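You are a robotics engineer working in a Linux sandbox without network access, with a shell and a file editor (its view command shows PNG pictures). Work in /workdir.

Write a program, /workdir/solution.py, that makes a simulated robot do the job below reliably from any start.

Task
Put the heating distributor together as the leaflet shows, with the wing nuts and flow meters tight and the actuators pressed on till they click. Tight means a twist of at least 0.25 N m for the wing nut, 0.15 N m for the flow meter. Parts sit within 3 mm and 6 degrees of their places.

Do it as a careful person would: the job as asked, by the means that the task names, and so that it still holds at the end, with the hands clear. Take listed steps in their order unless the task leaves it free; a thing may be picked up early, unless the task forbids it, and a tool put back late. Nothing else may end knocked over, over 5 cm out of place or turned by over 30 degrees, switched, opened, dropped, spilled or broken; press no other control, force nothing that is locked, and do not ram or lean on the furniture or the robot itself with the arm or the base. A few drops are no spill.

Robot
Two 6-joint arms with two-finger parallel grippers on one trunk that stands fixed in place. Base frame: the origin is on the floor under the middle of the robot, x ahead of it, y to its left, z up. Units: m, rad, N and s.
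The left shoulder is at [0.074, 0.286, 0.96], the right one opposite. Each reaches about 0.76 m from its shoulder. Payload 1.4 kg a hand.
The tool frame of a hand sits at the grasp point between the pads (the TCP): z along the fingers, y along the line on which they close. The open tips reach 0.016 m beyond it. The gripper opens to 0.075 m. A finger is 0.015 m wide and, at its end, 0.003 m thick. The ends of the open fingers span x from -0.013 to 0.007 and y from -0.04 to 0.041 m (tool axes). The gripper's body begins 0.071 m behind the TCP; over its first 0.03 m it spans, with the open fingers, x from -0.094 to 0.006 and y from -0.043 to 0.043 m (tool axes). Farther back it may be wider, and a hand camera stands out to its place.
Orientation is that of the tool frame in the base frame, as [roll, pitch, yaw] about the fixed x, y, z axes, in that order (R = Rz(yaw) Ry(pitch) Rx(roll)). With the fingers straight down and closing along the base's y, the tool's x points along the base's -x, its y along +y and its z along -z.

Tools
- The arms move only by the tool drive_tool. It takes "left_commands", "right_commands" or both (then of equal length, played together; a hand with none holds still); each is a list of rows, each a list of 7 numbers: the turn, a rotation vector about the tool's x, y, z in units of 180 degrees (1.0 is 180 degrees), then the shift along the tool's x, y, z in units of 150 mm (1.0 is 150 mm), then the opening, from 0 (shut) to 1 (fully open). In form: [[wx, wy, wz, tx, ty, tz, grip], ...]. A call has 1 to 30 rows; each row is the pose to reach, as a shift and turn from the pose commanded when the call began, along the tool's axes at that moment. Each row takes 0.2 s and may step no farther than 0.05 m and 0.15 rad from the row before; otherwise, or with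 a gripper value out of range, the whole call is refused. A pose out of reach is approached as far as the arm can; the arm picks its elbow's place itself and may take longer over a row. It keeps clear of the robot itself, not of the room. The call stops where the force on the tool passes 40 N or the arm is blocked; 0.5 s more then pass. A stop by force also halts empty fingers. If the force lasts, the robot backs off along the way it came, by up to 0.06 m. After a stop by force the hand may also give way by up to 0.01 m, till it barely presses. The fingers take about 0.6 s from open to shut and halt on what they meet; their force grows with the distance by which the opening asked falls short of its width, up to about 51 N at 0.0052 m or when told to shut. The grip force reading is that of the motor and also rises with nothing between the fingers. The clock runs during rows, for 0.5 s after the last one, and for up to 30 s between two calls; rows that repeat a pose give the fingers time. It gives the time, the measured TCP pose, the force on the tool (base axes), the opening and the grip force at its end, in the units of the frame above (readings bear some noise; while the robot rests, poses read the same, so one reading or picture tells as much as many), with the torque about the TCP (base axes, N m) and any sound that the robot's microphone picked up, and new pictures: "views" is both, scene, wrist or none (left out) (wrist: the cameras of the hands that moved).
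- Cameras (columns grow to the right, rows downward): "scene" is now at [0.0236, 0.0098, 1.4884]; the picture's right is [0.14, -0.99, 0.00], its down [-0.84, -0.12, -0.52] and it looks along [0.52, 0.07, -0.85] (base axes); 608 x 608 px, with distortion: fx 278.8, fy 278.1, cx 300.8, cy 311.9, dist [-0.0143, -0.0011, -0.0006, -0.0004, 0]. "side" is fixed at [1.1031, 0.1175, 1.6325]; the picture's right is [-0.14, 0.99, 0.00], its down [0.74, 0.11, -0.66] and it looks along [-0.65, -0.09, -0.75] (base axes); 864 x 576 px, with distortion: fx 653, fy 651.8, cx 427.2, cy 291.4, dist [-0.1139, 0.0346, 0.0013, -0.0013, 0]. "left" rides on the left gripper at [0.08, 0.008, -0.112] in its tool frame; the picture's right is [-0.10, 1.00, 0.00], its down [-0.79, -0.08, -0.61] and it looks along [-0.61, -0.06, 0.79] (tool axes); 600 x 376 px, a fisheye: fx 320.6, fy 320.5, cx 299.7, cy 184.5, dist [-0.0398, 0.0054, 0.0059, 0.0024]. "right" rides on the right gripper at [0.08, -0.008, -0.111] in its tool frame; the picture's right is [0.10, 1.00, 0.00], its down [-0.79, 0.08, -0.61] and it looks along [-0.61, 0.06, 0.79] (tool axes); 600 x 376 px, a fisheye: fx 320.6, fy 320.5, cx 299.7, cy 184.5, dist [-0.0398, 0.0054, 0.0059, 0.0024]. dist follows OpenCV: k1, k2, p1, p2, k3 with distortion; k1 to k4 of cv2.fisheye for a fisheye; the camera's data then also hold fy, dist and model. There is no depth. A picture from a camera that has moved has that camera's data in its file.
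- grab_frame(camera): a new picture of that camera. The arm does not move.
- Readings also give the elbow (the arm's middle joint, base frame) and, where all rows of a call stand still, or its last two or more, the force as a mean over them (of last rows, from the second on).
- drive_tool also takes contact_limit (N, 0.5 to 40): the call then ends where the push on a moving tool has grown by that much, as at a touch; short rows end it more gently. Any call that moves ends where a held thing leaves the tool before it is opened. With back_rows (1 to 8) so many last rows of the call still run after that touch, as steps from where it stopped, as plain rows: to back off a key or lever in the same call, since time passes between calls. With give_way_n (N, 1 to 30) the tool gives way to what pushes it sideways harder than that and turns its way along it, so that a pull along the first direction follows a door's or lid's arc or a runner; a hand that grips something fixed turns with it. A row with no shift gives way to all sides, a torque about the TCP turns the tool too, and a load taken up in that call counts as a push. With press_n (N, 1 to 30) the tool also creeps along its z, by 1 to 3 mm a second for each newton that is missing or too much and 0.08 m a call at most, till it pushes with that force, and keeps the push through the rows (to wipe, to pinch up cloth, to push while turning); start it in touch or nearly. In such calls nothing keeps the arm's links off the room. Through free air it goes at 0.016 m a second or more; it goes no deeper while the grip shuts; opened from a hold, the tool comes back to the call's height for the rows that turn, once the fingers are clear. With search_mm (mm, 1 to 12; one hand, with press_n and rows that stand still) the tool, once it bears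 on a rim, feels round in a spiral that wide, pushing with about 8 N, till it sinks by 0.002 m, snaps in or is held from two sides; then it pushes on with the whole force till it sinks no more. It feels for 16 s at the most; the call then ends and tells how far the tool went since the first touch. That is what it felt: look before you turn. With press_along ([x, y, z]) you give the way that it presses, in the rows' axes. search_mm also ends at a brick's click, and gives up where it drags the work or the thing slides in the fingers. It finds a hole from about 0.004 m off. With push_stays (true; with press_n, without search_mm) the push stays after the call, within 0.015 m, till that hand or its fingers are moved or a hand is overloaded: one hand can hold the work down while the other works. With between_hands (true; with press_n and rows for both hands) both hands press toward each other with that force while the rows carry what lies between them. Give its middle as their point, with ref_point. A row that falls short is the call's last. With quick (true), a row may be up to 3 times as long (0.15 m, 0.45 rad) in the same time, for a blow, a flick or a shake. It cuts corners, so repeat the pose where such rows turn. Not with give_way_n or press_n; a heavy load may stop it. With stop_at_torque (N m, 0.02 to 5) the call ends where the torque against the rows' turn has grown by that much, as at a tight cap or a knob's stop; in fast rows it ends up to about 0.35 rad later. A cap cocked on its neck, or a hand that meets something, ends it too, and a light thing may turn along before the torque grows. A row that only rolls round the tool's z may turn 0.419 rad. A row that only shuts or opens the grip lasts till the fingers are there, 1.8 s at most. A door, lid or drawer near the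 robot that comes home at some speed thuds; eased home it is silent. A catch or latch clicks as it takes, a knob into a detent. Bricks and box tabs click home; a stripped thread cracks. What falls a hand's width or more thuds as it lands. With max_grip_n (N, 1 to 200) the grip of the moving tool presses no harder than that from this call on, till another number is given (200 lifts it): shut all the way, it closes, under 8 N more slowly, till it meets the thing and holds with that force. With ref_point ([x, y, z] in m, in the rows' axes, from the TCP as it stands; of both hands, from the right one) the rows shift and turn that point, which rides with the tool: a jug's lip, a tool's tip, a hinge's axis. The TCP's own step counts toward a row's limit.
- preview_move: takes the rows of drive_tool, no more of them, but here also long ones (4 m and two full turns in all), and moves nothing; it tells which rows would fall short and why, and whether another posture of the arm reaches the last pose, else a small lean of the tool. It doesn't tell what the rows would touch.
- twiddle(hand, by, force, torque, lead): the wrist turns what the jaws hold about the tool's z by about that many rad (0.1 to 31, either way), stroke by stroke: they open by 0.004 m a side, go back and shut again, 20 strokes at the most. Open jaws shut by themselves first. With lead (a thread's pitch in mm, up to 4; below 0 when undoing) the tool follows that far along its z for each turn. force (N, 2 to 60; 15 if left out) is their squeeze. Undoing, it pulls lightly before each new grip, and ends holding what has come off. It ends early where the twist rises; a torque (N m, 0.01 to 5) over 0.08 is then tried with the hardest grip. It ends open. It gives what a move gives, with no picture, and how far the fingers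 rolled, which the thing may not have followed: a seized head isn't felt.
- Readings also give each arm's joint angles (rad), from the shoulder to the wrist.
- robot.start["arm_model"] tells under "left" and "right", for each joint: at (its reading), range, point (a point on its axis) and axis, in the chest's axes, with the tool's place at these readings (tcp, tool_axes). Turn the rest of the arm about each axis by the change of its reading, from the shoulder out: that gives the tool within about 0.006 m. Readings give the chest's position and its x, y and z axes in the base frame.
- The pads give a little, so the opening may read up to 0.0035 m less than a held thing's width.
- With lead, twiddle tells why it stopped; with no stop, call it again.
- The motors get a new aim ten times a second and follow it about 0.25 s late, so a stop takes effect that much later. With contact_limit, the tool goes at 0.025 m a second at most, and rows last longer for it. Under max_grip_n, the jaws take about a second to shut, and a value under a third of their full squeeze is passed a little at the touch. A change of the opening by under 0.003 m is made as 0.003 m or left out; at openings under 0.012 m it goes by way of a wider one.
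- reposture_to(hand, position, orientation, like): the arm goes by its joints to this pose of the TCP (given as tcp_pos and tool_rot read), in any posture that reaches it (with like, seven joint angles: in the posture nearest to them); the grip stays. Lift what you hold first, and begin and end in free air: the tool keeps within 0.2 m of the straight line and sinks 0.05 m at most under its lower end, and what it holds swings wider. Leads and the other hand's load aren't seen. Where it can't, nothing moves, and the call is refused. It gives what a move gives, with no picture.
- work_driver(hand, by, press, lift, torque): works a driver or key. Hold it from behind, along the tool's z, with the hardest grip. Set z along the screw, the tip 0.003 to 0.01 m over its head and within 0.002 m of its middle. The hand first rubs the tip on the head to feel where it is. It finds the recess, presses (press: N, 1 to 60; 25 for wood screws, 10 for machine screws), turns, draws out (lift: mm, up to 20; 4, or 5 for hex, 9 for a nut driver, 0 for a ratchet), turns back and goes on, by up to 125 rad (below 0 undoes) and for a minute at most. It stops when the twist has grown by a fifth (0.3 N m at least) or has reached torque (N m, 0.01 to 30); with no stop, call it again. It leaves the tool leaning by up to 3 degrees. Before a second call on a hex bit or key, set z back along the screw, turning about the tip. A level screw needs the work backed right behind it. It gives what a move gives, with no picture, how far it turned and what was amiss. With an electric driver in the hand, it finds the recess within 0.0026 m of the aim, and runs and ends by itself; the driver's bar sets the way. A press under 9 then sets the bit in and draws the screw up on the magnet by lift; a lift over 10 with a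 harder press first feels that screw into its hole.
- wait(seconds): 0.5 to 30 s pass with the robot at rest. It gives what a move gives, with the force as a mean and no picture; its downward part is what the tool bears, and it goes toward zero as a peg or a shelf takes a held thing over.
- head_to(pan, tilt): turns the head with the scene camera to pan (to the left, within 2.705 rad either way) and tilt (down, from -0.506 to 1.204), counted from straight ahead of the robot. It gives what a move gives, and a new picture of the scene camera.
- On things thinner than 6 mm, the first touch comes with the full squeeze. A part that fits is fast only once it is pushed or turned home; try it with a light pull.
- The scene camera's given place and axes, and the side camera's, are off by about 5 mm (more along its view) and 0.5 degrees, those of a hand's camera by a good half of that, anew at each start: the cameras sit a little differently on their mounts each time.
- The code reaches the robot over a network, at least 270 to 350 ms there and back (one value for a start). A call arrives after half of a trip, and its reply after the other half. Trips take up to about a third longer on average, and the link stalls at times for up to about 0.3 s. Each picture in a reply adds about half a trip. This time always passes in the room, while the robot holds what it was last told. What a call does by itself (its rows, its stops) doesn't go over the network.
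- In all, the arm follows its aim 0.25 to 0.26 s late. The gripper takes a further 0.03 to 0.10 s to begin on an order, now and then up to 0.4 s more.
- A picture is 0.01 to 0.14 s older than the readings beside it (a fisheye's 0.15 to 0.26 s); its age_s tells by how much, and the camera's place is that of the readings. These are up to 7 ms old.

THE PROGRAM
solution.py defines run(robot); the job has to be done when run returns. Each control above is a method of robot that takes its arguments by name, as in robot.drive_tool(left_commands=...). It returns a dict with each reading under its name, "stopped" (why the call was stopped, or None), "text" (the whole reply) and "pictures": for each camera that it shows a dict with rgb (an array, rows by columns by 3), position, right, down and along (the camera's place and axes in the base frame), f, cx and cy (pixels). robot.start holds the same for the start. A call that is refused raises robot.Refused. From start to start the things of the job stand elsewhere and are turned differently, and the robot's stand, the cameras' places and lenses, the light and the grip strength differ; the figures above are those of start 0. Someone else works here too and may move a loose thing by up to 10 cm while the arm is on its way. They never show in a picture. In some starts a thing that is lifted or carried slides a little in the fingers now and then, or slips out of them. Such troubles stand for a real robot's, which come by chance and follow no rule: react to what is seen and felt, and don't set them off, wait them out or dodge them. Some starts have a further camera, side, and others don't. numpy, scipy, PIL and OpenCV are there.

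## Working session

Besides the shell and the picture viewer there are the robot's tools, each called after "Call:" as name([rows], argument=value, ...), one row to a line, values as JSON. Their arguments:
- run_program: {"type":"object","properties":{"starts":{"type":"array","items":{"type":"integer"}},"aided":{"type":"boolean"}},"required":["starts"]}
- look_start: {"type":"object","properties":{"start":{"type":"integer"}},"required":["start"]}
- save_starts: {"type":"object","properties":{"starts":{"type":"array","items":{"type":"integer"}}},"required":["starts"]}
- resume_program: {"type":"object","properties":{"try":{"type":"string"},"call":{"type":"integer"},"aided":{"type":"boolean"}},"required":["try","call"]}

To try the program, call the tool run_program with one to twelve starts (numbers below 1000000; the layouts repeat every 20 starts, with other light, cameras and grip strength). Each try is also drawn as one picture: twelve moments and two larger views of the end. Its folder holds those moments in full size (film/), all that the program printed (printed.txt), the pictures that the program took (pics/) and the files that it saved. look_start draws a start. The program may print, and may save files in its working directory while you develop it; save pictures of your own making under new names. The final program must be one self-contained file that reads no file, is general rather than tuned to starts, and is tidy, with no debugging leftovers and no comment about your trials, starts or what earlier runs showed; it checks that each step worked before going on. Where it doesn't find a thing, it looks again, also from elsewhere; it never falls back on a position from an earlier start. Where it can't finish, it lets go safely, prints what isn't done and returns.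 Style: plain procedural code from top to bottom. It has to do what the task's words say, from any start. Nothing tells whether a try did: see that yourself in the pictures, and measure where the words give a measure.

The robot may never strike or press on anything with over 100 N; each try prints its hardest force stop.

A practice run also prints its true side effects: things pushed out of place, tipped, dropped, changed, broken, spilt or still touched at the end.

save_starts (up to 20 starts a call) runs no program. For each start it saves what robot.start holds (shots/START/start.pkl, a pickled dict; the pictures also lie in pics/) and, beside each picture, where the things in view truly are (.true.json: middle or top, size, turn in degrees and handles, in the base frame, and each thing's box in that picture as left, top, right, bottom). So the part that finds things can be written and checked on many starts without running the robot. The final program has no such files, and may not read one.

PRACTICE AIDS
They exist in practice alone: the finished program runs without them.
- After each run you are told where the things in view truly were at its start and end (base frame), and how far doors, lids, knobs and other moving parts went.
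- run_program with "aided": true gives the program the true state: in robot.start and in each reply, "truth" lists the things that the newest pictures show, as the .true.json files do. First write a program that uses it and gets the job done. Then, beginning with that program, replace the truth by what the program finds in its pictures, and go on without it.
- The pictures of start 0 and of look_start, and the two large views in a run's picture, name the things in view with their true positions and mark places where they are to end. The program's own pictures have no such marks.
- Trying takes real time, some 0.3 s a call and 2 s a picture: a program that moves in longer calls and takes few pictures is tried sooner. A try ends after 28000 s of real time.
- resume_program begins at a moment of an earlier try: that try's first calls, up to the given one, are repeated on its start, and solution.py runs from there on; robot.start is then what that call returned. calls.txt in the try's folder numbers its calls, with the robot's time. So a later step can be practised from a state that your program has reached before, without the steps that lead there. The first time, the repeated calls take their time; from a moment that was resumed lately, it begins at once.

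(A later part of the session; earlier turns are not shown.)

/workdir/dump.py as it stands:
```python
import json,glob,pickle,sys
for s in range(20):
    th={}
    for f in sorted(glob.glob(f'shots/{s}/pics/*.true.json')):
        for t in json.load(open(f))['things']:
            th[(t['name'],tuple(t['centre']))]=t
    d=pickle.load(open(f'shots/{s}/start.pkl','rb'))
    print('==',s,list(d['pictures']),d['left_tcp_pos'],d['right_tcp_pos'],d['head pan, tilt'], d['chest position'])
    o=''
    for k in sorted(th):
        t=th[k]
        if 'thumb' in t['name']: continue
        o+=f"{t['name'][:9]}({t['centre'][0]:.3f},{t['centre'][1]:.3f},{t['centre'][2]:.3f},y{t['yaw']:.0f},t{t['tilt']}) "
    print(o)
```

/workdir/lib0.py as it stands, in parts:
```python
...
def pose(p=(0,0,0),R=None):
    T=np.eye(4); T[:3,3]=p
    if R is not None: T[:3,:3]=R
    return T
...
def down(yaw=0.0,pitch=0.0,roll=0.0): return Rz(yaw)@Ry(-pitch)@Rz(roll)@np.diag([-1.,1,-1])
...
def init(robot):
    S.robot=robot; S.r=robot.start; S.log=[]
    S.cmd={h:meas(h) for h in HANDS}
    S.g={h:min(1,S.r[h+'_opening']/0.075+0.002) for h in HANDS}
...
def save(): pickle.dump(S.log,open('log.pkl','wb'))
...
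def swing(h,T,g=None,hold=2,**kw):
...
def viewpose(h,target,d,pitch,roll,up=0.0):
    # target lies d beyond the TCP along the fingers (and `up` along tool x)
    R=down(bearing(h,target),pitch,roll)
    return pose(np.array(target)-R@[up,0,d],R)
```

View /workdir/v/a.png

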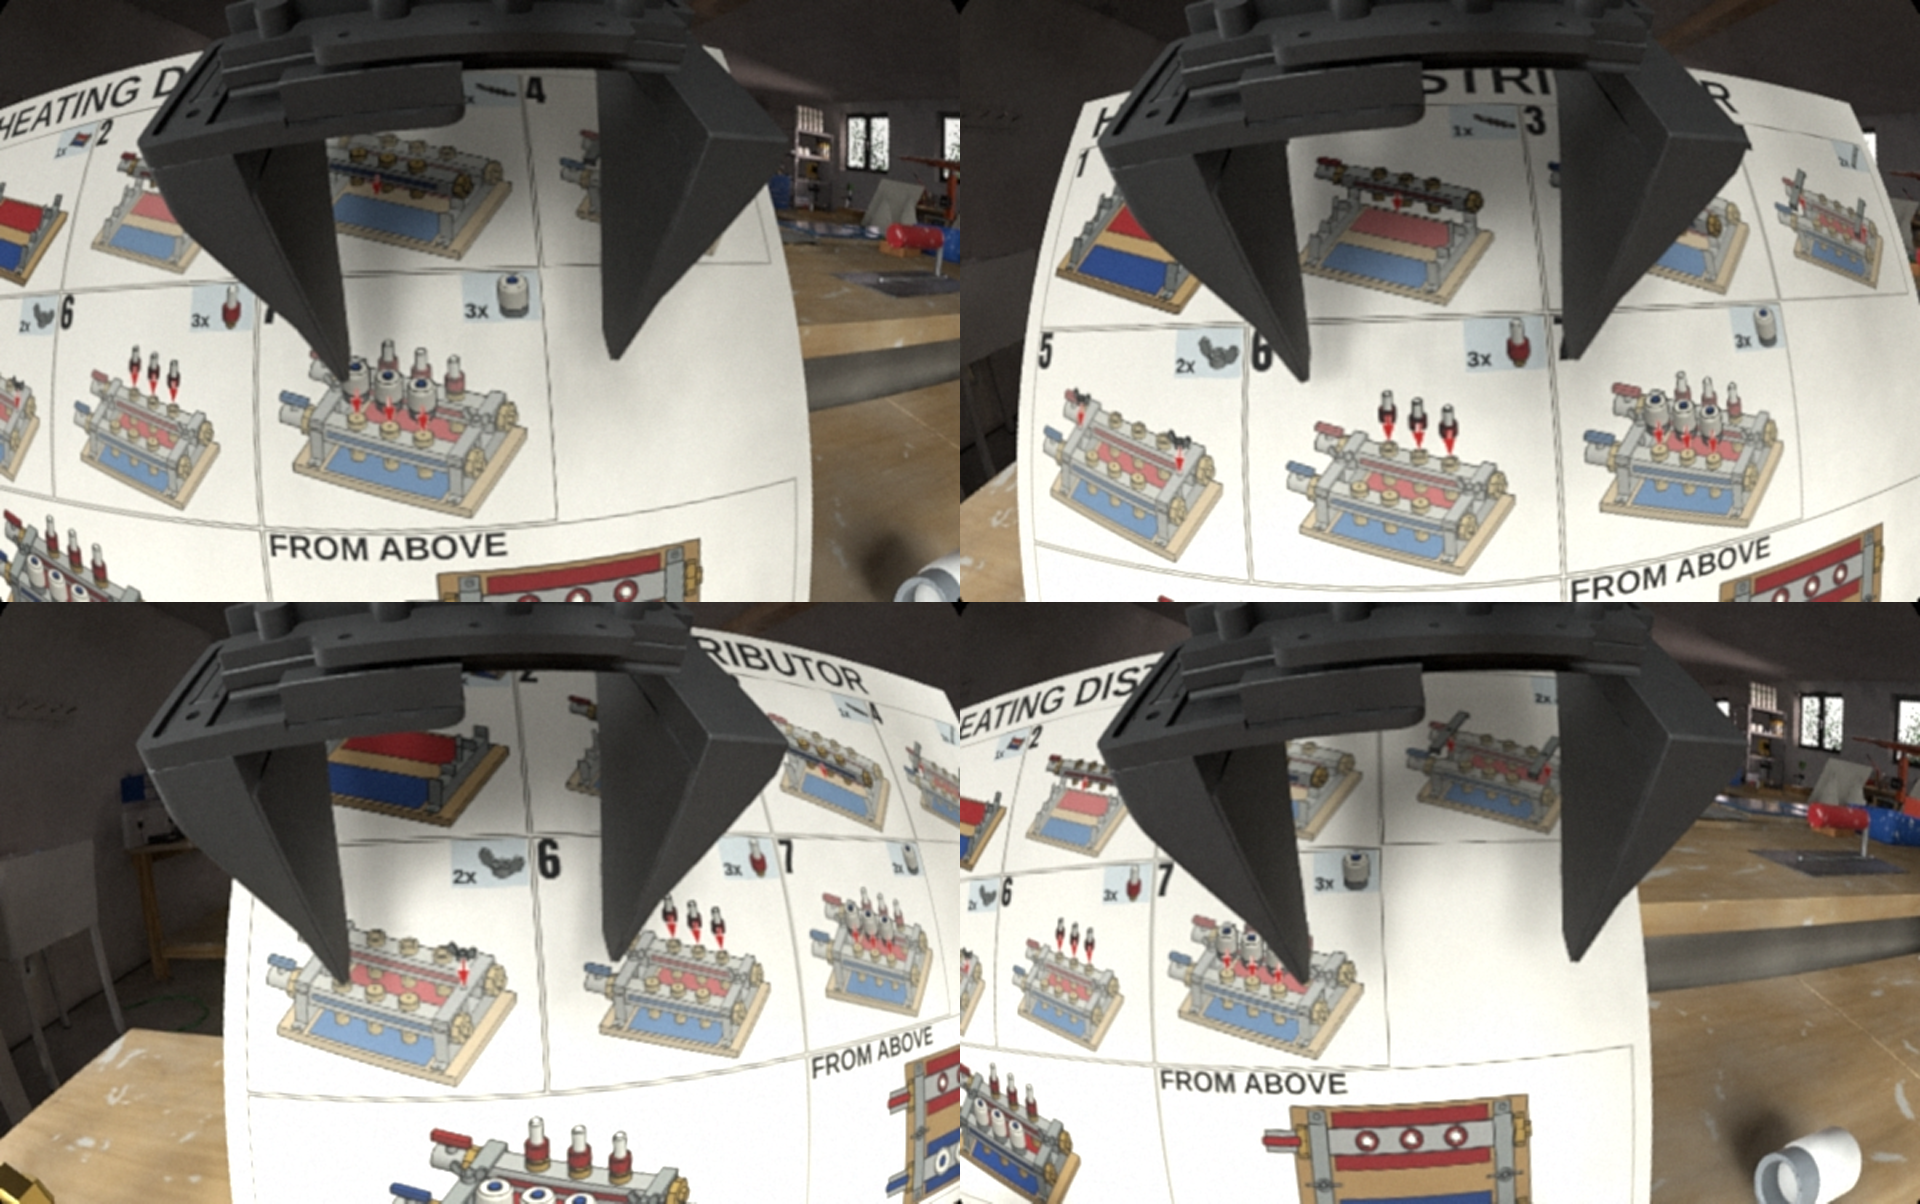

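```bash
cd /workdir
cat > exp.py <<'E'
def shots(h,target,specs,tag):
    for d,p,r in specs:
        T=viewpose(h,target,d,p,r)
        swing(h,T,views='wrist',tag=tag)
def run(robot):
    init(robot)
    swing('right',pose([0.25,-0.3,0.98],down(0,0.2)))
    h='left'
    shots(h,[0.44,0.36,0.80],[(0.12,0.0,0),(0.15,0.3,0),(0.09,0.5,0),(0.1,0,1.5),(0.1,0,-1.5)],'stand')
    shots(h,[0.44,0.46,0.83],[(0.05,0.0,0),(0.05,0,1.5),(0.05,0,-1.5),(0.05,0.5,0)],'post')
    shots(h,[0.44,0.26,0.83],[(0.05,0.0,0),(0.05,0,1.5),(0.05,0,-1.5),(0.05,0.5,0)],'post')
    swing(h,viewpose(h,[0.44,0.46,0.83],0.1,0.2,0))
    shots(h,[0.42,0.68,0.80],[(0.10,0.2,0),(0.07,0.2,1.0),(0.07,0.2,-1.0),(0.07,0.5,0),(0.07,0.5,-0.8)],'bars')
    shots(h,[0.31,0.68,0.80],[(0.06,0.0,0),(0.06,0.0,1.2),(0.06,0.0,-1.2)],'bars')
    shots(h,[0.25,0.26,0.75],[(0.15,0,0),(0.04,0.0,0),(0.04,0.0,1.5),(0.04,0.4,0)],'strap')
    shots(h,[0.234,0.421,0.753],[(0.04,0.0,0),(0.04,0.0,1.0),(0.04,0.0,-1.0),(0.04,0.4,0)],'meter')
    swing(h,pose([0.25,0.45,0.98],down(0,0.2)))
    h='right'
    shots(h,[0.461,-0.073,0.748],[(0.1,0.1,0),(0.04,0.1,0),(0.04,0.1,1.2),(0.04,0.1,-1.2),(0.04,0.5,0)],'nut')
    shots(h,[0.368,0.066,0.76],[(0.1,0.1,0),(0.05,0.1,0),(0.05,0.1,1.2),(0.05,0.1,-1.2)],'holder')
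    shots(h,[0.231,0.123,0.76],[(0.06,0.0,0),(0.06,0.1,1.2),(0.06,0.1,-1.2),(0.06,0.5,0)],'act')
    shots(h,[0.233,-0.012,0.753],[(0.04,0.0,0),(0.04,0.0,1.2),(0.04,0.0,-1.2),(0.04,0.5,0)],'meter')
    swing(h,pose([0.25,-0.3,0.98],down(0,0.2)))
    save()
E
cat lib0.py exp.py > solution.py
```

```text
(no output)
```

Call:
run_program(starts=[5], aided=true)

```text
start 5: the program ran to its end; ended at 156 s after 50 calls; force stops 0; side effects: none; picture: runs/004_start5/film.png
truly, at the start (base frame, m): distributor stand middle [0.44, 0.36, 0.793], turned -90.0 degrees; red flow bar middle [0.427, 0.666, 0.788], turned 1.0 degrees; blue return bar middle [0.425, 0.754, 0.788], turned 1.0 degrees; clamp strap middle [0.46, 0.556, 0.747], turned 105.0 degrees; clamp strap middle [0.249, 0.259, 0.747], turned 7.0 degrees; wing nut middle [0.474, 0.187, 0.748], turned 38.0 degrees; wing nut middle [0.461, -0.073, 0.748], turned 108.0 degrees; flow meter middle [0.234, 0.421, 0.753], turned -122.0 degrees; valve actuator middle [0.483, 0.108, 0.76], turned 54.0 degrees; flow meter middle [0.323, 0.08, 0.753], turned 175.0 degrees; valve actuator middle [0.231, 0.123, 0.76], turned -45.0 degrees; flow meter middle [0.233, -0.012, 0.753], turned -145.0 degrees; valve actuator middle [0.585, 0.066, 0.76], turned 93.0 degrees; meter holder middle [0.368, 0.066, 0.751], turned -102.0 degrees; thumb screw middle [0.3, -0.195, 0.762], turned -90.0 degrees; thumb screw middle [0.3, -0.237, 0.762], turned -90.0 degrees
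truly, at the end (base frame, m): distributor stand middle [0.44, 0.36, 0.793], turned -90.0 degrees; red flow bar middle [0.427, 0.666, 0.788], turned 1.0 degrees; blue return bar middle [0.425, 0.754, 0.788], turned 1.0 degrees; clamp strap middle [0.46, 0.556, 0.747], turned 105.0 degrees; clamp strap middle [0.249, 0.259, 0.747], turned 7.0 degrees; wing nut middle [0.474, 0.187, 0.748], turned 38.0 degrees; wing nut middle [0.461, -0.073, 0.748], turned 108.0 degrees; flow meter middle [0.234, 0.421, 0.753], turned -122.0 degrees; valve actuator middle [0.483, 0.108, 0.76], turned 54.0 degrees; flow meter middle [0.325, 0.08, 0.753], turned 176.0 degrees; valve actuator middle [0.231, 0.123, 0.76], turned -45.0 degrees; flow meter middle [0.233, -0.012, 0.753], turned -145.0 degrees; valve actuator middle [0.585, 0.066, 0.76], turned 93.0 degrees; meter holder middle [0.368, 0.066, 0.751], turned -102.0 degrees; thumb screw middle [0.3, -0.195, 0.762], turned -90.0 degrees; fuse board cover middle [0.467, -0.285, 0.763], turned -90.0 degrees
.5, -2.3, 0.0] o 0.075 0.0 
meter l t95.6 p [0.2069 0.3336 0.7831] err [-27.1 -87.4  -9.9] [  0.2  -2.  -51.9] F [-3.2, -3.2, 1.7] o 0.075 0.1 
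meter l t97.2 p [0.2033 0.3354 0.7828] err [-30.7 -85.6 -10.2] [-1.5 -1.4 46.8] F [3.2, 2.0, -2.5] o 0.075 0.0 
meter l t98.3 p [0.2033 0.3357 0.783 ] err [-17.9 -76.4  -6.8] [-11.9  18.1 -11.3] F [3.1, 1.9, -1.7] o 0.075 0.0 
 l t100.7 p [0.2933 0.3921 0.9444] err [ 43.3 -57.9 -35.6] [-11.   18.1 -11.7] F [-4.4, -2.9, -1.4] o 0.075 0.0 
nut r t104.0 p [ 0.447  -0.0813  0.8519] err [-5.3 -3.4  4.4] [-0.2  0.3 -0.6] F [-7.3, -4.6, -1.2] o 0.075 0.0 
nut r t105.7 p [ 0.4594 -0.0751  0.7973] err [ 1.9 -0.1  9.5] [ 0.4 -0.6 -0.5] F [0.5, 0.6, 2.0] o 0.075 0.1 
nut r t108.9 p [ 0.4557 -0.0791  0.7769] err [ -1.8  -4.1 -10.9] [-0.7  1.8 -1.2] F [6.7, 3.4, -1.3] o 0.075 0.1 
nut r t113.8 p [ 0.4518 -0.0767  0.7765] err [ -5.7  -1.7 -11.3] [-1.3  1.3  1.1] F [2.1, 1.0, -1.1] o 0.075 0.1 
nut r t117.2 p [ 0.4432 -0.0872  0.7733] err [-1.1 -4.8 -9.8] [-0.9  1.6 -1.2] F [5.3, 3.5, -2.6] o 0.075 0.0 
holder r t119.6 p [0.3623 0.0634 0.8675] err [0.7 5.  8. ] [ 1.3 -0.8 -0.3] F [-6.5, -6.2, -0.9] o 0.075 0.0 
holder r t121.4 p [0.3654 0.0673 0.8225] err [ 0.6  5.1 12.7] [ 0.8 -0.6 -0.2] F [-0.2, 0.1, 2.1] o 0.075 0.0 
holder r t124.5 p [0.3642 0.0578 0.7993] err [ -0.6  -4.4 -10.5] [-0.9  1.4 -0.9] F [4.8, 7.8, -0.6] o 0.075 0.1 
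holder r t129.6 p [0.361  0.0597 0.7995] err [ -3.8  -2.5 -10.3] [-1.2  0.7  1. ] F [1.5, 2.1, -2.1] o 0.075 0.0 
act r t133.2 p [0.2311 0.1248 0.8249] err [0.1 1.8 4.9] [ 0.9 -0.  -0.9] F [-4.3, -10.1, -1.2] o 0.075 0.0 
act r t135.2 p [0.2326 0.114  0.8101] err [ 3.8 -3.4 -9.6] [ -2.7   3.8 -36.1] F [3.9, 7.9, -0.6] o 0.075 0.0 
act r t137.2 p [0.217  0.1017 0.8081] err [-11.8 -15.7 -11.6] [-5.2 -2.8 76.1] F [2.8, 8.1, -1.7] o 0.075 0.0 
act r t140.6 p [0.2384 0.0873 0.8052] err [18.2 -9.  -7.5] [-6.  -3.1 74.4] F [2.6, 6.1, -1.7] o 0.075 0.1 
meter r t142.7 p [0.3466 0.0764 0.8108] err [113.6  88.4  17.8] [-3.3 -5.  75.6] F [-5.4, -7.9, 0.7] o 0.075 0.1 
meter r t145.0 p [0.3486 0.0714 0.7945] err [115.6  83.4   1.5] [-3.6 -3.3 46.7] F [3.5, 7.2, -1.1] o 0.075 0.0 
meter r t150.0 p [0.3533 0.077  0.8138] err [120.3  89.   20.8] [-2.3 -6.2 49.3] F [-5.0, -7.6, -0.5] o 0.075 0.0 
meter r t153.3 p [0.3565 0.0526 0.7923] err [133.4  81.    4.2] [-4.9 -3.6 47.5] F [4.5, 5.8, -1.7] o 0.075 0.0 
 r t155.4 p [0.5111 0.0333 0.9266] err [261.1 333.3 -53.4] [  1.5 -16.3  79.1] F [-5.0, -3.2, 0.1] o 0.075 0.1
```

```bash
cd /workdir; head -34 runs/004_start5/printed.txt | cut -c1-150; ls runs/004_start5 runs/004_start5/pics | tr '\n' ' ' | cut -c1-1500; python3 - <<'E'
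import pickle
L=pickle.load(open('/workdir/runs/004_start5/log.pkl','rb'))
for i in (24,25,26,27,28,29,43):
    t=L[i]['r']['text']
    print(i,L[i]['tag'],[l for l in t.split('\n') if not l.startswith(('left_','right_','chest','head','time'))], L[i]['r'][L[i]['h']+'_joint angles'])
print(L[5]['r'].keys())
E
```

```text
 r t3.0 p [ 0.251  -0.3002  0.981 ] err [ 1.  -0.2  1. ] [-0.4  0.9 -0.3] F [3.4, 1.0, 2.0] o 0.075 0.1 
stand l t5.2 p [0.4361 0.3611 0.9222] err [-3.9  1.1  2.2] [ 0.5 -0.2 -0.6] F [-6.8, -0.2, -1.5] o 0.075 0.2 
stand l t7.2 p [0.3965 0.3552 0.9427] err [ 0.3  2.1 -0.6] [0.4 1.1 0. ] F [4.6, 0.8, 1.1] o 0.075 0.0 
stand l t9.0 p [0.3987 0.3552 0.8761] err [ 1.3  1.9 -2.9] [ 0.4  1.3 -0. ] F [5.2, 0.3, 0.7] o 0.075 0.0 
stand l t12.8 p [0.4368 0.3583 0.9012] err [-3.2 -1.7  1.2] [ 0.4 -0.5 -0.8] F [-4.8, -2.2, -0.6] o 0.075 0.1 
stand l t18.5 p [0.437  0.3632 0.9018] err [-3.   3.2  1.8] [ 0.4 -0.5  1.2] F [-4.5, -0.3, -1.1] o 0.075 0.1 
post l t22.5 p [0.4377 0.4603 0.8839] err [-2.3  0.3  3.9] [ 0.6 -0.4 -1. ] F [-8.9, -3.5, -2.1] o 0.075 0.1 
post l t26.1 p [0.4387 0.4593 0.8716] err [-1.3 -0.7 -8.4] [-0.2  1.5 -1.1] F [7.5, 3.1, -0.4] o 0.075 0.2 
post l t31.9 p [0.4371 0.4626 0.8723] err [-2.9  2.6 -7.7] [0.  1.5 1.1] F [3.1, 1.6, -0.3] o 0.075 0.0 
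post l t35.7 p [0.4168 0.4504 0.8694] err [-1.1 -0.3 -4.5] [ 0.4  1.4 -0.8] F [4.4, 2.3, 0.2] o 0.075 0.1 
post l t38.3 p [0.439  0.2611 0.8816] err [-1.   1.1  1.6] [-0.1 -0.5 -0.7] F [-7.7, 0.7, -1.4] o 0.075 0.0 
post l t41.9 p [0.4392 0.258  0.8748] err [-0.8 -2.  -5.2] [-0.   1.3 -1. ] F [6.2, -0.7, 0.1] o 0.075 0.1 
post l t47.6 p [0.4387 0.2605 0.8751] err [-1.3  0.5 -4.9] [0.3 1.1 1. ] F [5.0, -1.1, -0.6] o 0.075 0.0 
post l t51.4 p [0.4158 0.2614 0.87  ] err [-0.4 -1.1 -3.9] [ 0.7  1.1 -1.1] F [5.0, -0.6, 0.1] o 0.075 0.0 
 l t53.8 p [0.4194 0.4555 0.9281] err [-2.3  3.2  0.1] [ 0.7 -0.4 -0.2] F [-6.3, -1.9, -1.9] o 0.075 0.0 
bars l t56.3 p [0.4043 0.6698 0.9077] err [-2.   4.2  9.7] [ 1.1 -0.2 -0.2] F [-6.3, -5.6, -0.9] o 0.075 0.0 
bars l t59.3 p [0.4093 0.6683 0.857 ] err [ -1.1  -1.6 -11.6] [-1.   1.8 -0.9] F [7.7, 8.1, 0.7] o 0.075 0.1 
bars l t63.6 p [0.4088 0.6672 0.8558] err [ -1.6  -2.7 -12.8] [-1.7  0.8  1. ] F [8.1, 7.8, 0.4] o 0.075 0.1 
bars l t66.6 p [0.3959 0.6536 0.8518] err [-1.  -2.  -9.6] [-0.7  1.5 -0.8] F [5.5, 5.4, -1.1] o 0.075 0.0 
bars l t69.2 p [0.3948 0.6548 0.853 ] err [-2.1 -0.8 -8.4] [-1.7  0.6  0.8] F [4.5, 5.4, -0.6] o 0.075 0.1 
bars l t72.2 p [0.3085 0.6827 0.8665] err [-1.5  2.7  6.5] [ 1.   0.2 -0.8] F [-6.3, -10.0, -1.4] o 0.075 0.2 
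bars l t75.3 p [0.3083 0.6779 0.8499] err [ -1.7  -2.1 -10.1] [-1.   1.2 -1.2] F [4.6, 7.2, -0.1] o 0.075 0.0 
bars l t80.3 p [0.3051 0.6803 0.8501] err [-4.9  0.3 -9.9] [-0.9  1.4  1. ] F [3.8, 5.7, -0.2] o 0.075 0.1 
strap l t84.3 p [0.2499 0.2591 0.9002] err [-0.1 -0.9  0.2] [-0.1  0.7 -0.8] F [3.8, -0.4, 1.2] o 0.075 0.1 
strap l t86.3 p [0.2502 0.2569 0.7957] err [ 0.2 -3.1  5.7] [-0.3 -0.5 -0.6] F [0.8, 0.2, 2.0] o 0.075 0.1 
strap l t89.9 p [0.2486 0.258  0.7896] err [-1.4 -2.  -0.4] [-0.2  0.9 -1.4] F [2.8, -1.0, -2.5] o 0.075 0.0 
strap l t92.7 p [0.2312 0.258  0.7885] err [-3.6 -5.2  1.7] [-6.8  9.5 28.9] F [3.5, -0.7, -0.5] o 0.075 0.0 
meter l t94.4 p [0.2089 0.3338 0.783 ] err [-25.1 -87.2 -10. ] [-0.3 -2.2  5.1] F [-2.5, -2.3, 0.0] o 0.075 0.0 
meter l t95.6 p [0.2069 0.3336 0.7831] err [-27.1 -87.4  -9.9] [  0.2  -2.  -51.9] F [-3.2, -3.2, 1.7] o 0.075 0.1 
meter l t97.2 p [0.2033 0.3354 0.7828] err [-30.7 -85.6 -10.2] [-1.5 -1.4 46.8] F [3.2, 2.0, -2.5] o 0.075 0.0 
meter l t98.3 p [0.2033 0.3357 0.783 ] err [-17.9 -76.4  -6.8] [-11.9  18.1 -11.3] F [3.1, 1.9, -1.7] o 0.075 0.0 
 l t100.7 p [0.2933 0.3921 0.9444] err [ 43.3 -57.9 -35.6] [-11.   18.1 -11.7] F [-4.4, -2.9, -1.4] o 0.075 0.0 
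nut r t104.0 p [ 0.447  -0.0813  0.8519] err [-5.3 -3.4  4.4] [-0.2  0.3 -0.6] F [-7.3, -4.6, -1.2] o 0.075 0.0 
nut r t105.7 p [ 0.4594 -0.0751  0.7973] err [ 1.9 -0.1  9.5] [ 0.4 -0.6 -0.5] F [0.5, 0.6, 2.0] o 0.075 0.1 
runs/004_start5: calls.txt film film.png log.pkl pics printed.txt solution.py  runs/004_start5/pics: 000_left.json 000_left.png 000_right.json 000_right.png 000_scene.json 000_scene.png 000_side.json 000_side.png 002_left.json 002_left.png 004_left.json 004_left.png 005_left.json 005_left.png 006_left.json 006_left.png 008_left.json 008_left.png 010_left.json 010_left.png 011_left.json 011_left.png 013_left.json 013_left.png 015_left.json 015_left.png 016_left.json 016_left.png 018_left.json 018_left.png 019_left.json 019_left.png 021_left.json 021_left.png 024_left.json 024_left.png 025_left.json 025_left.png 027_left.json 027_left.png 028_left.json 028_left.png 030_left.json 030_left.png 031_left.json 031_left.png 033_left.json 033_left.png 034_left.json 034_left.png 036_left.json 036_left.png 037_left.json 037_left.png 039_left.json 039_left.png 040_left.json 040_left.png 042_left.json 042_left.png 043_left.json 043_left.png 044_left.json 044_left.png 045_left.json 045_left.png 048_right.json 048_right.png 050_right.json 050_right.png 051_right.json 051_right.png 052_right.json 052_right.png 054_right.json 054_right.png 055_right.json 055_right.png 056_right.json 056_right.png 058_right.json 058_right.png 059_right.json 059_right.png 061_right.json 061_right.png 062_right.json 062_right.png 063_right.json 063_right.png 065_right.json 065_right.png 066_right.json 066_right.png 067_right.json 067_right.png 069_right.json 069_right.png 070_right.json 070_right.png 
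24 strap ["left joints allow a turn about the tool's z of: [1.571, -1.92]"] [0.22, 0.169, 0.0, 2.459, 0.504, 1.567, 0.002]
25 strap ["left joints allow a turn about the tool's z of: [2.967, -0.524]"] [-0.002, 0.087, 0.0, 2.597, 0.473, 1.567, 1.267]
26 strap ["left hand out of reach, approached as far as the arm can: row 9 (row 9: the arm would meet the robot's body; short by 0.001 m and 0.14 rad)", "left joints allow a turn about the tool's z of: [0.0, -0.524]"] [0.131, -0.12, 0.0, 2.791, 0.216, 1.571, 0.452]
27 meter ["left hand out of reach, approached as far as the arm can: row 4 (row 4: the arm would meet the robot's body; short by 0.012 m and 0.07 rad)", "left joints allow a turn about the tool's z of: [1.222, 0.0]"] [-0.342, 0.038, 0.0, 2.686, 0.382, 1.555, 0.354]
28 meter ["left hand out of reach, approached as far as the arm can: row 1 (row 1: the arm would meet the robot's body; short by 0.002 m and 0.122 rad)", "left joints allow a turn about the tool's z of: [1.222, 0.0]"] [-0.349, 0.04, 0.0, 2.686, 0.389, 1.548, 0.353]
29 meter ["left hand out of reach, approached as far as the arm can: row 3 (row 3: the arm would meet the robot's body; short by 0.003 m and 0.105 rad)", "left joints allow a turn about the tool's z of: [0.0, 0.0]"] [-0.305, 0.04, 0.0, 2.684, 0.391, 1.548, 0.122]
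43 act ["right hand out of reach, approached as far as the arm can: row 5 (row 5: the arm would meet the robot's body; short by 0.004 m and 0.157 rad)", "right joints allow a turn about the tool's z of: [2.094, 0.0]"] [1.21, 0.909, 0.0, 1.194, 1.018, 1.569, -0.108]
dict_keys(['stopped', 'text', 'time', 'left_tcp_pos', 'left_tool_rot', 'left_ft_force', 'left_mean force', 'left_wrist_torque', 'left_opening', 'left_grasp_force', 'left_joint angles', 'left_elbow', 'right_tcp_pos', 'right_tool_rot', 'right_ft_force', 'right_mean force', 'right_wrist_torque', 'right_opening', 'right_grasp_force', 'right_joint angles', 'right_elbow', "left joints allow a turn about the tool's z of", 'chest position', 'chest axes', 'head pan, tilt', 'truth', 'pictures'])
```

```bash
cd /workdir; cat > sheet.py <<'E'
import sys,cv2,numpy as np,glob
# usage: sheet.py run cols scale crop(x0,y0,x1,y1 or -) ids...
run=glob.glob(f'runs/{sys.argv[1]}*')[0]; cols=int(sys.argv[2]); sc=float(sys.argv[3]); crop=sys.argv[4]
ims=[]
for i in sys.argv[5:]:
    f=sorted(glob.glob(f'{run}/pics/{i}*.png' if not i.isdigit() else f'{run}/pics/{int(i):03d}_*.png'))[0]
    im=cv2.imread(f)
    if crop!='-':
        a=list(map(int,crop.split(','))); im=im[a[1]:a[3],a[0]:a[2]]
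    im=cv2.resize(im,None,fx=sc,fy=sc,interpolation=cv2.INTER_CUBIC if sc>1 else cv2.INTER_AREA)
    cv2.putText(im,f.split('/')[-1][:-4],(3,14),0,0.5,(0,255,255),1); ims.append(im)
H=max(i.shape[0] for i in ims); W=max(i.shape[1] for i in ims)
ims=[cv2.copyMakeBorder(i,0,H-i.shape[0],0,W-i.shape[1],0) for i in ims]
while len(ims)%cols: ims.append(ims[0]*0)
cv2.imwrite('v/a.png',np.vstack([np.hstack(ims[i:i+cols]) for i in range(0,len(ims),cols)]))
E
python3 sheet.py 004 3 1.05 - 2 4 5 6 8 10 11 13 15 16 18 19
```

```text
(no output)
```

View /workdir/v/a.png

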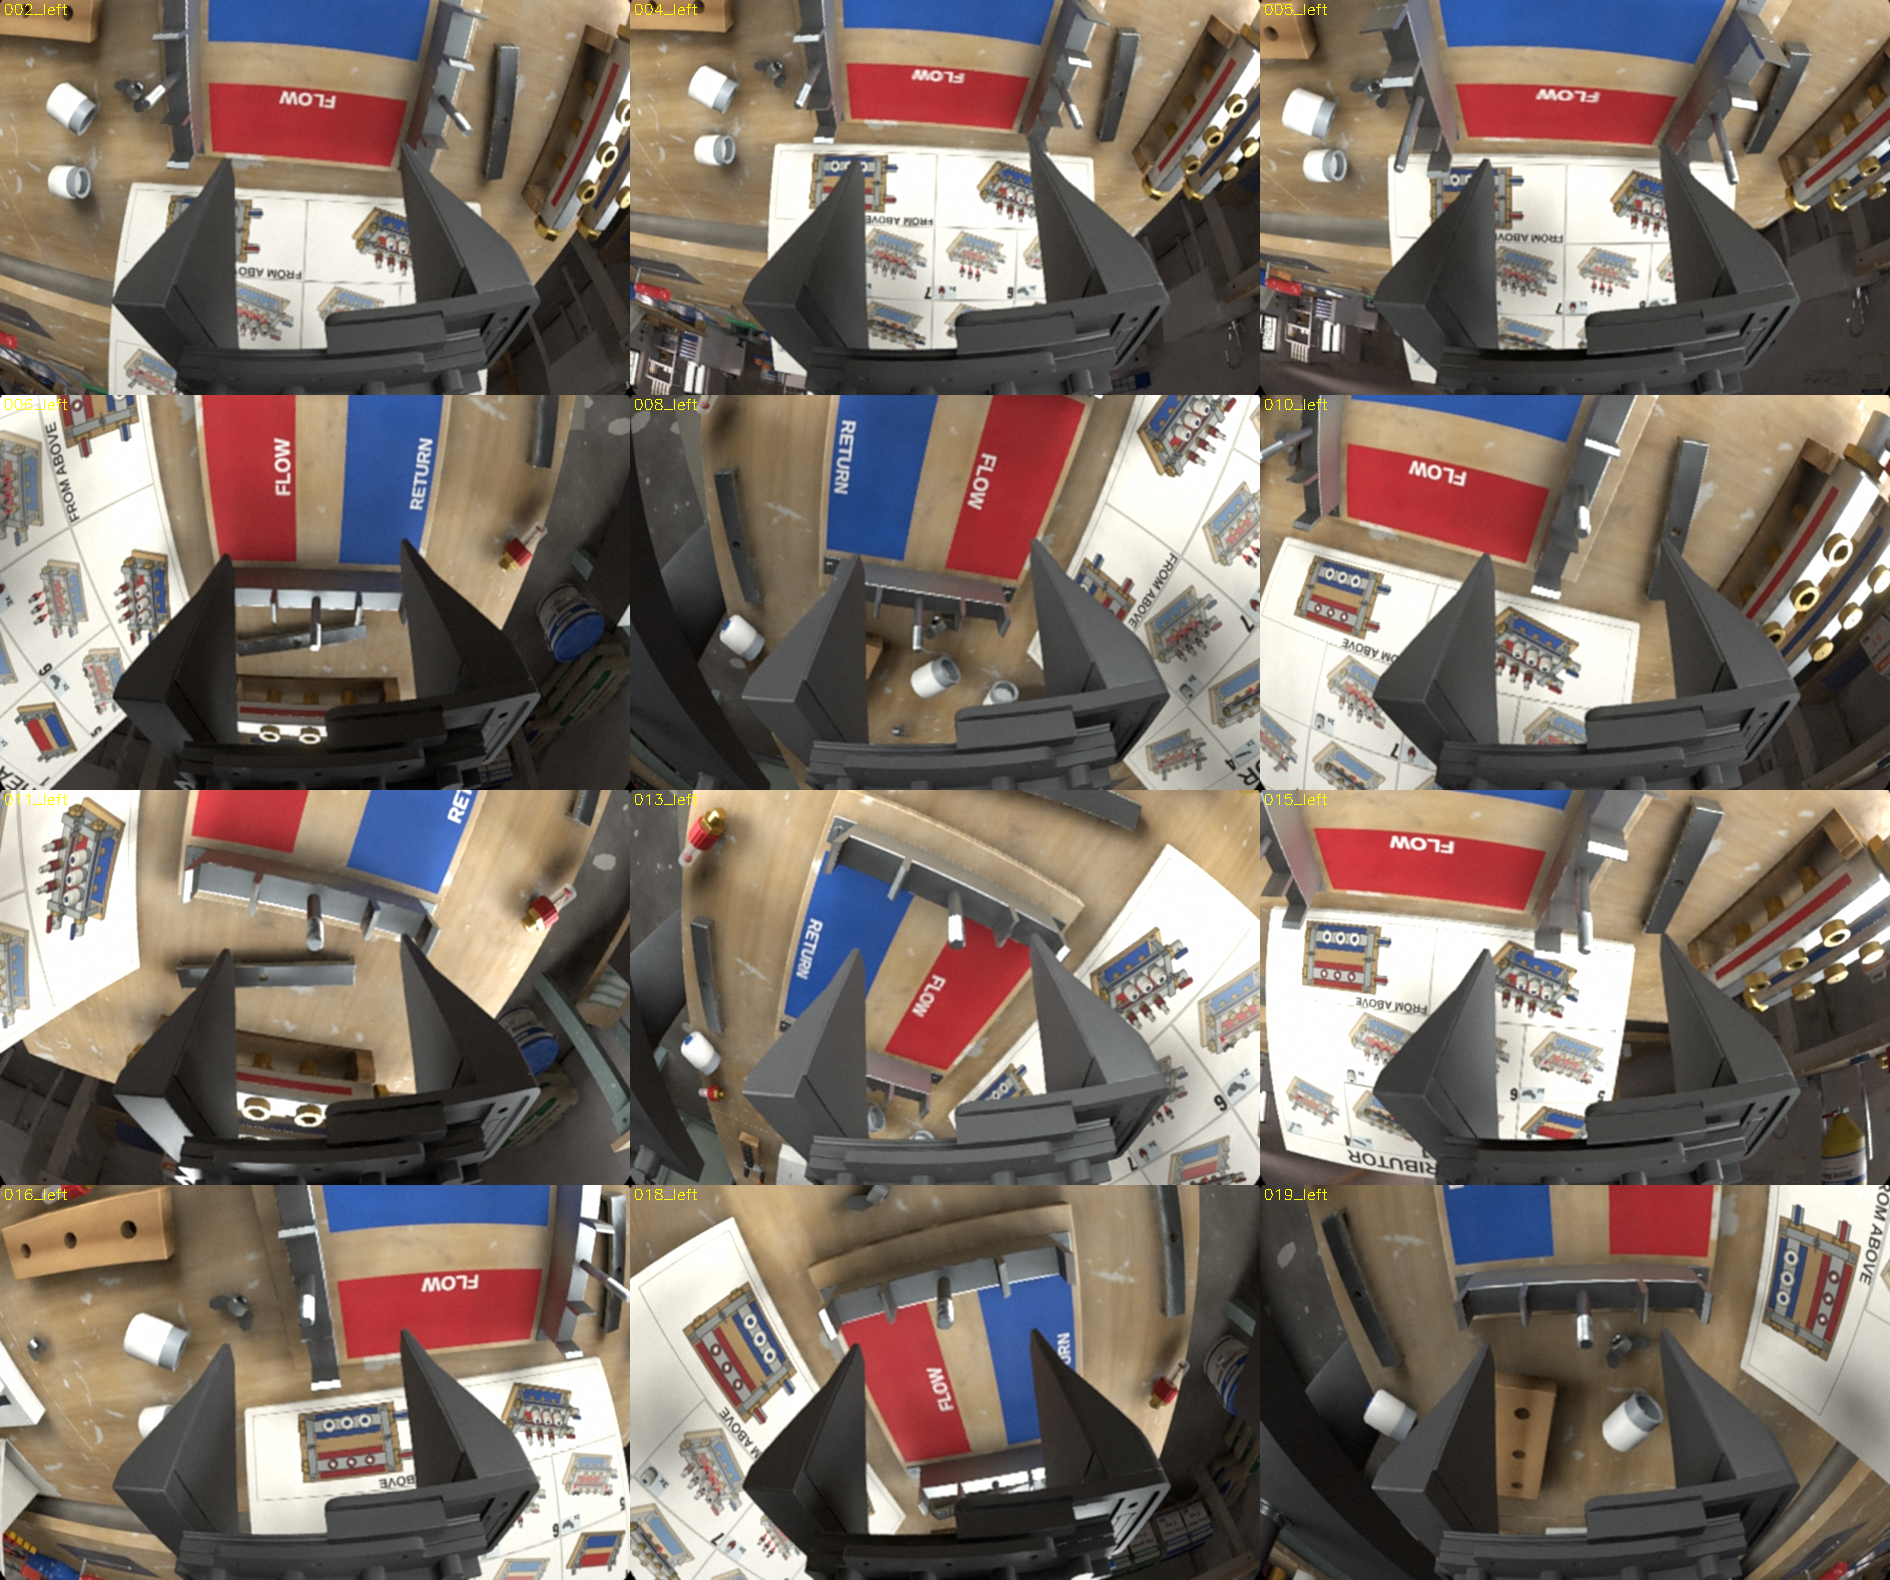

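```bash
cd /workdir; python3 sheet.py 004 3 1.05 - 24 25 27 28 30 31 33 34 37 39 40 42; cp v/a.png v/b.png;  python3 sheet.py 004 4 2.2 190,0,410,200 50 51 52 54 56 58 59 62 63 65 37 39
```

```text
(no output)
```

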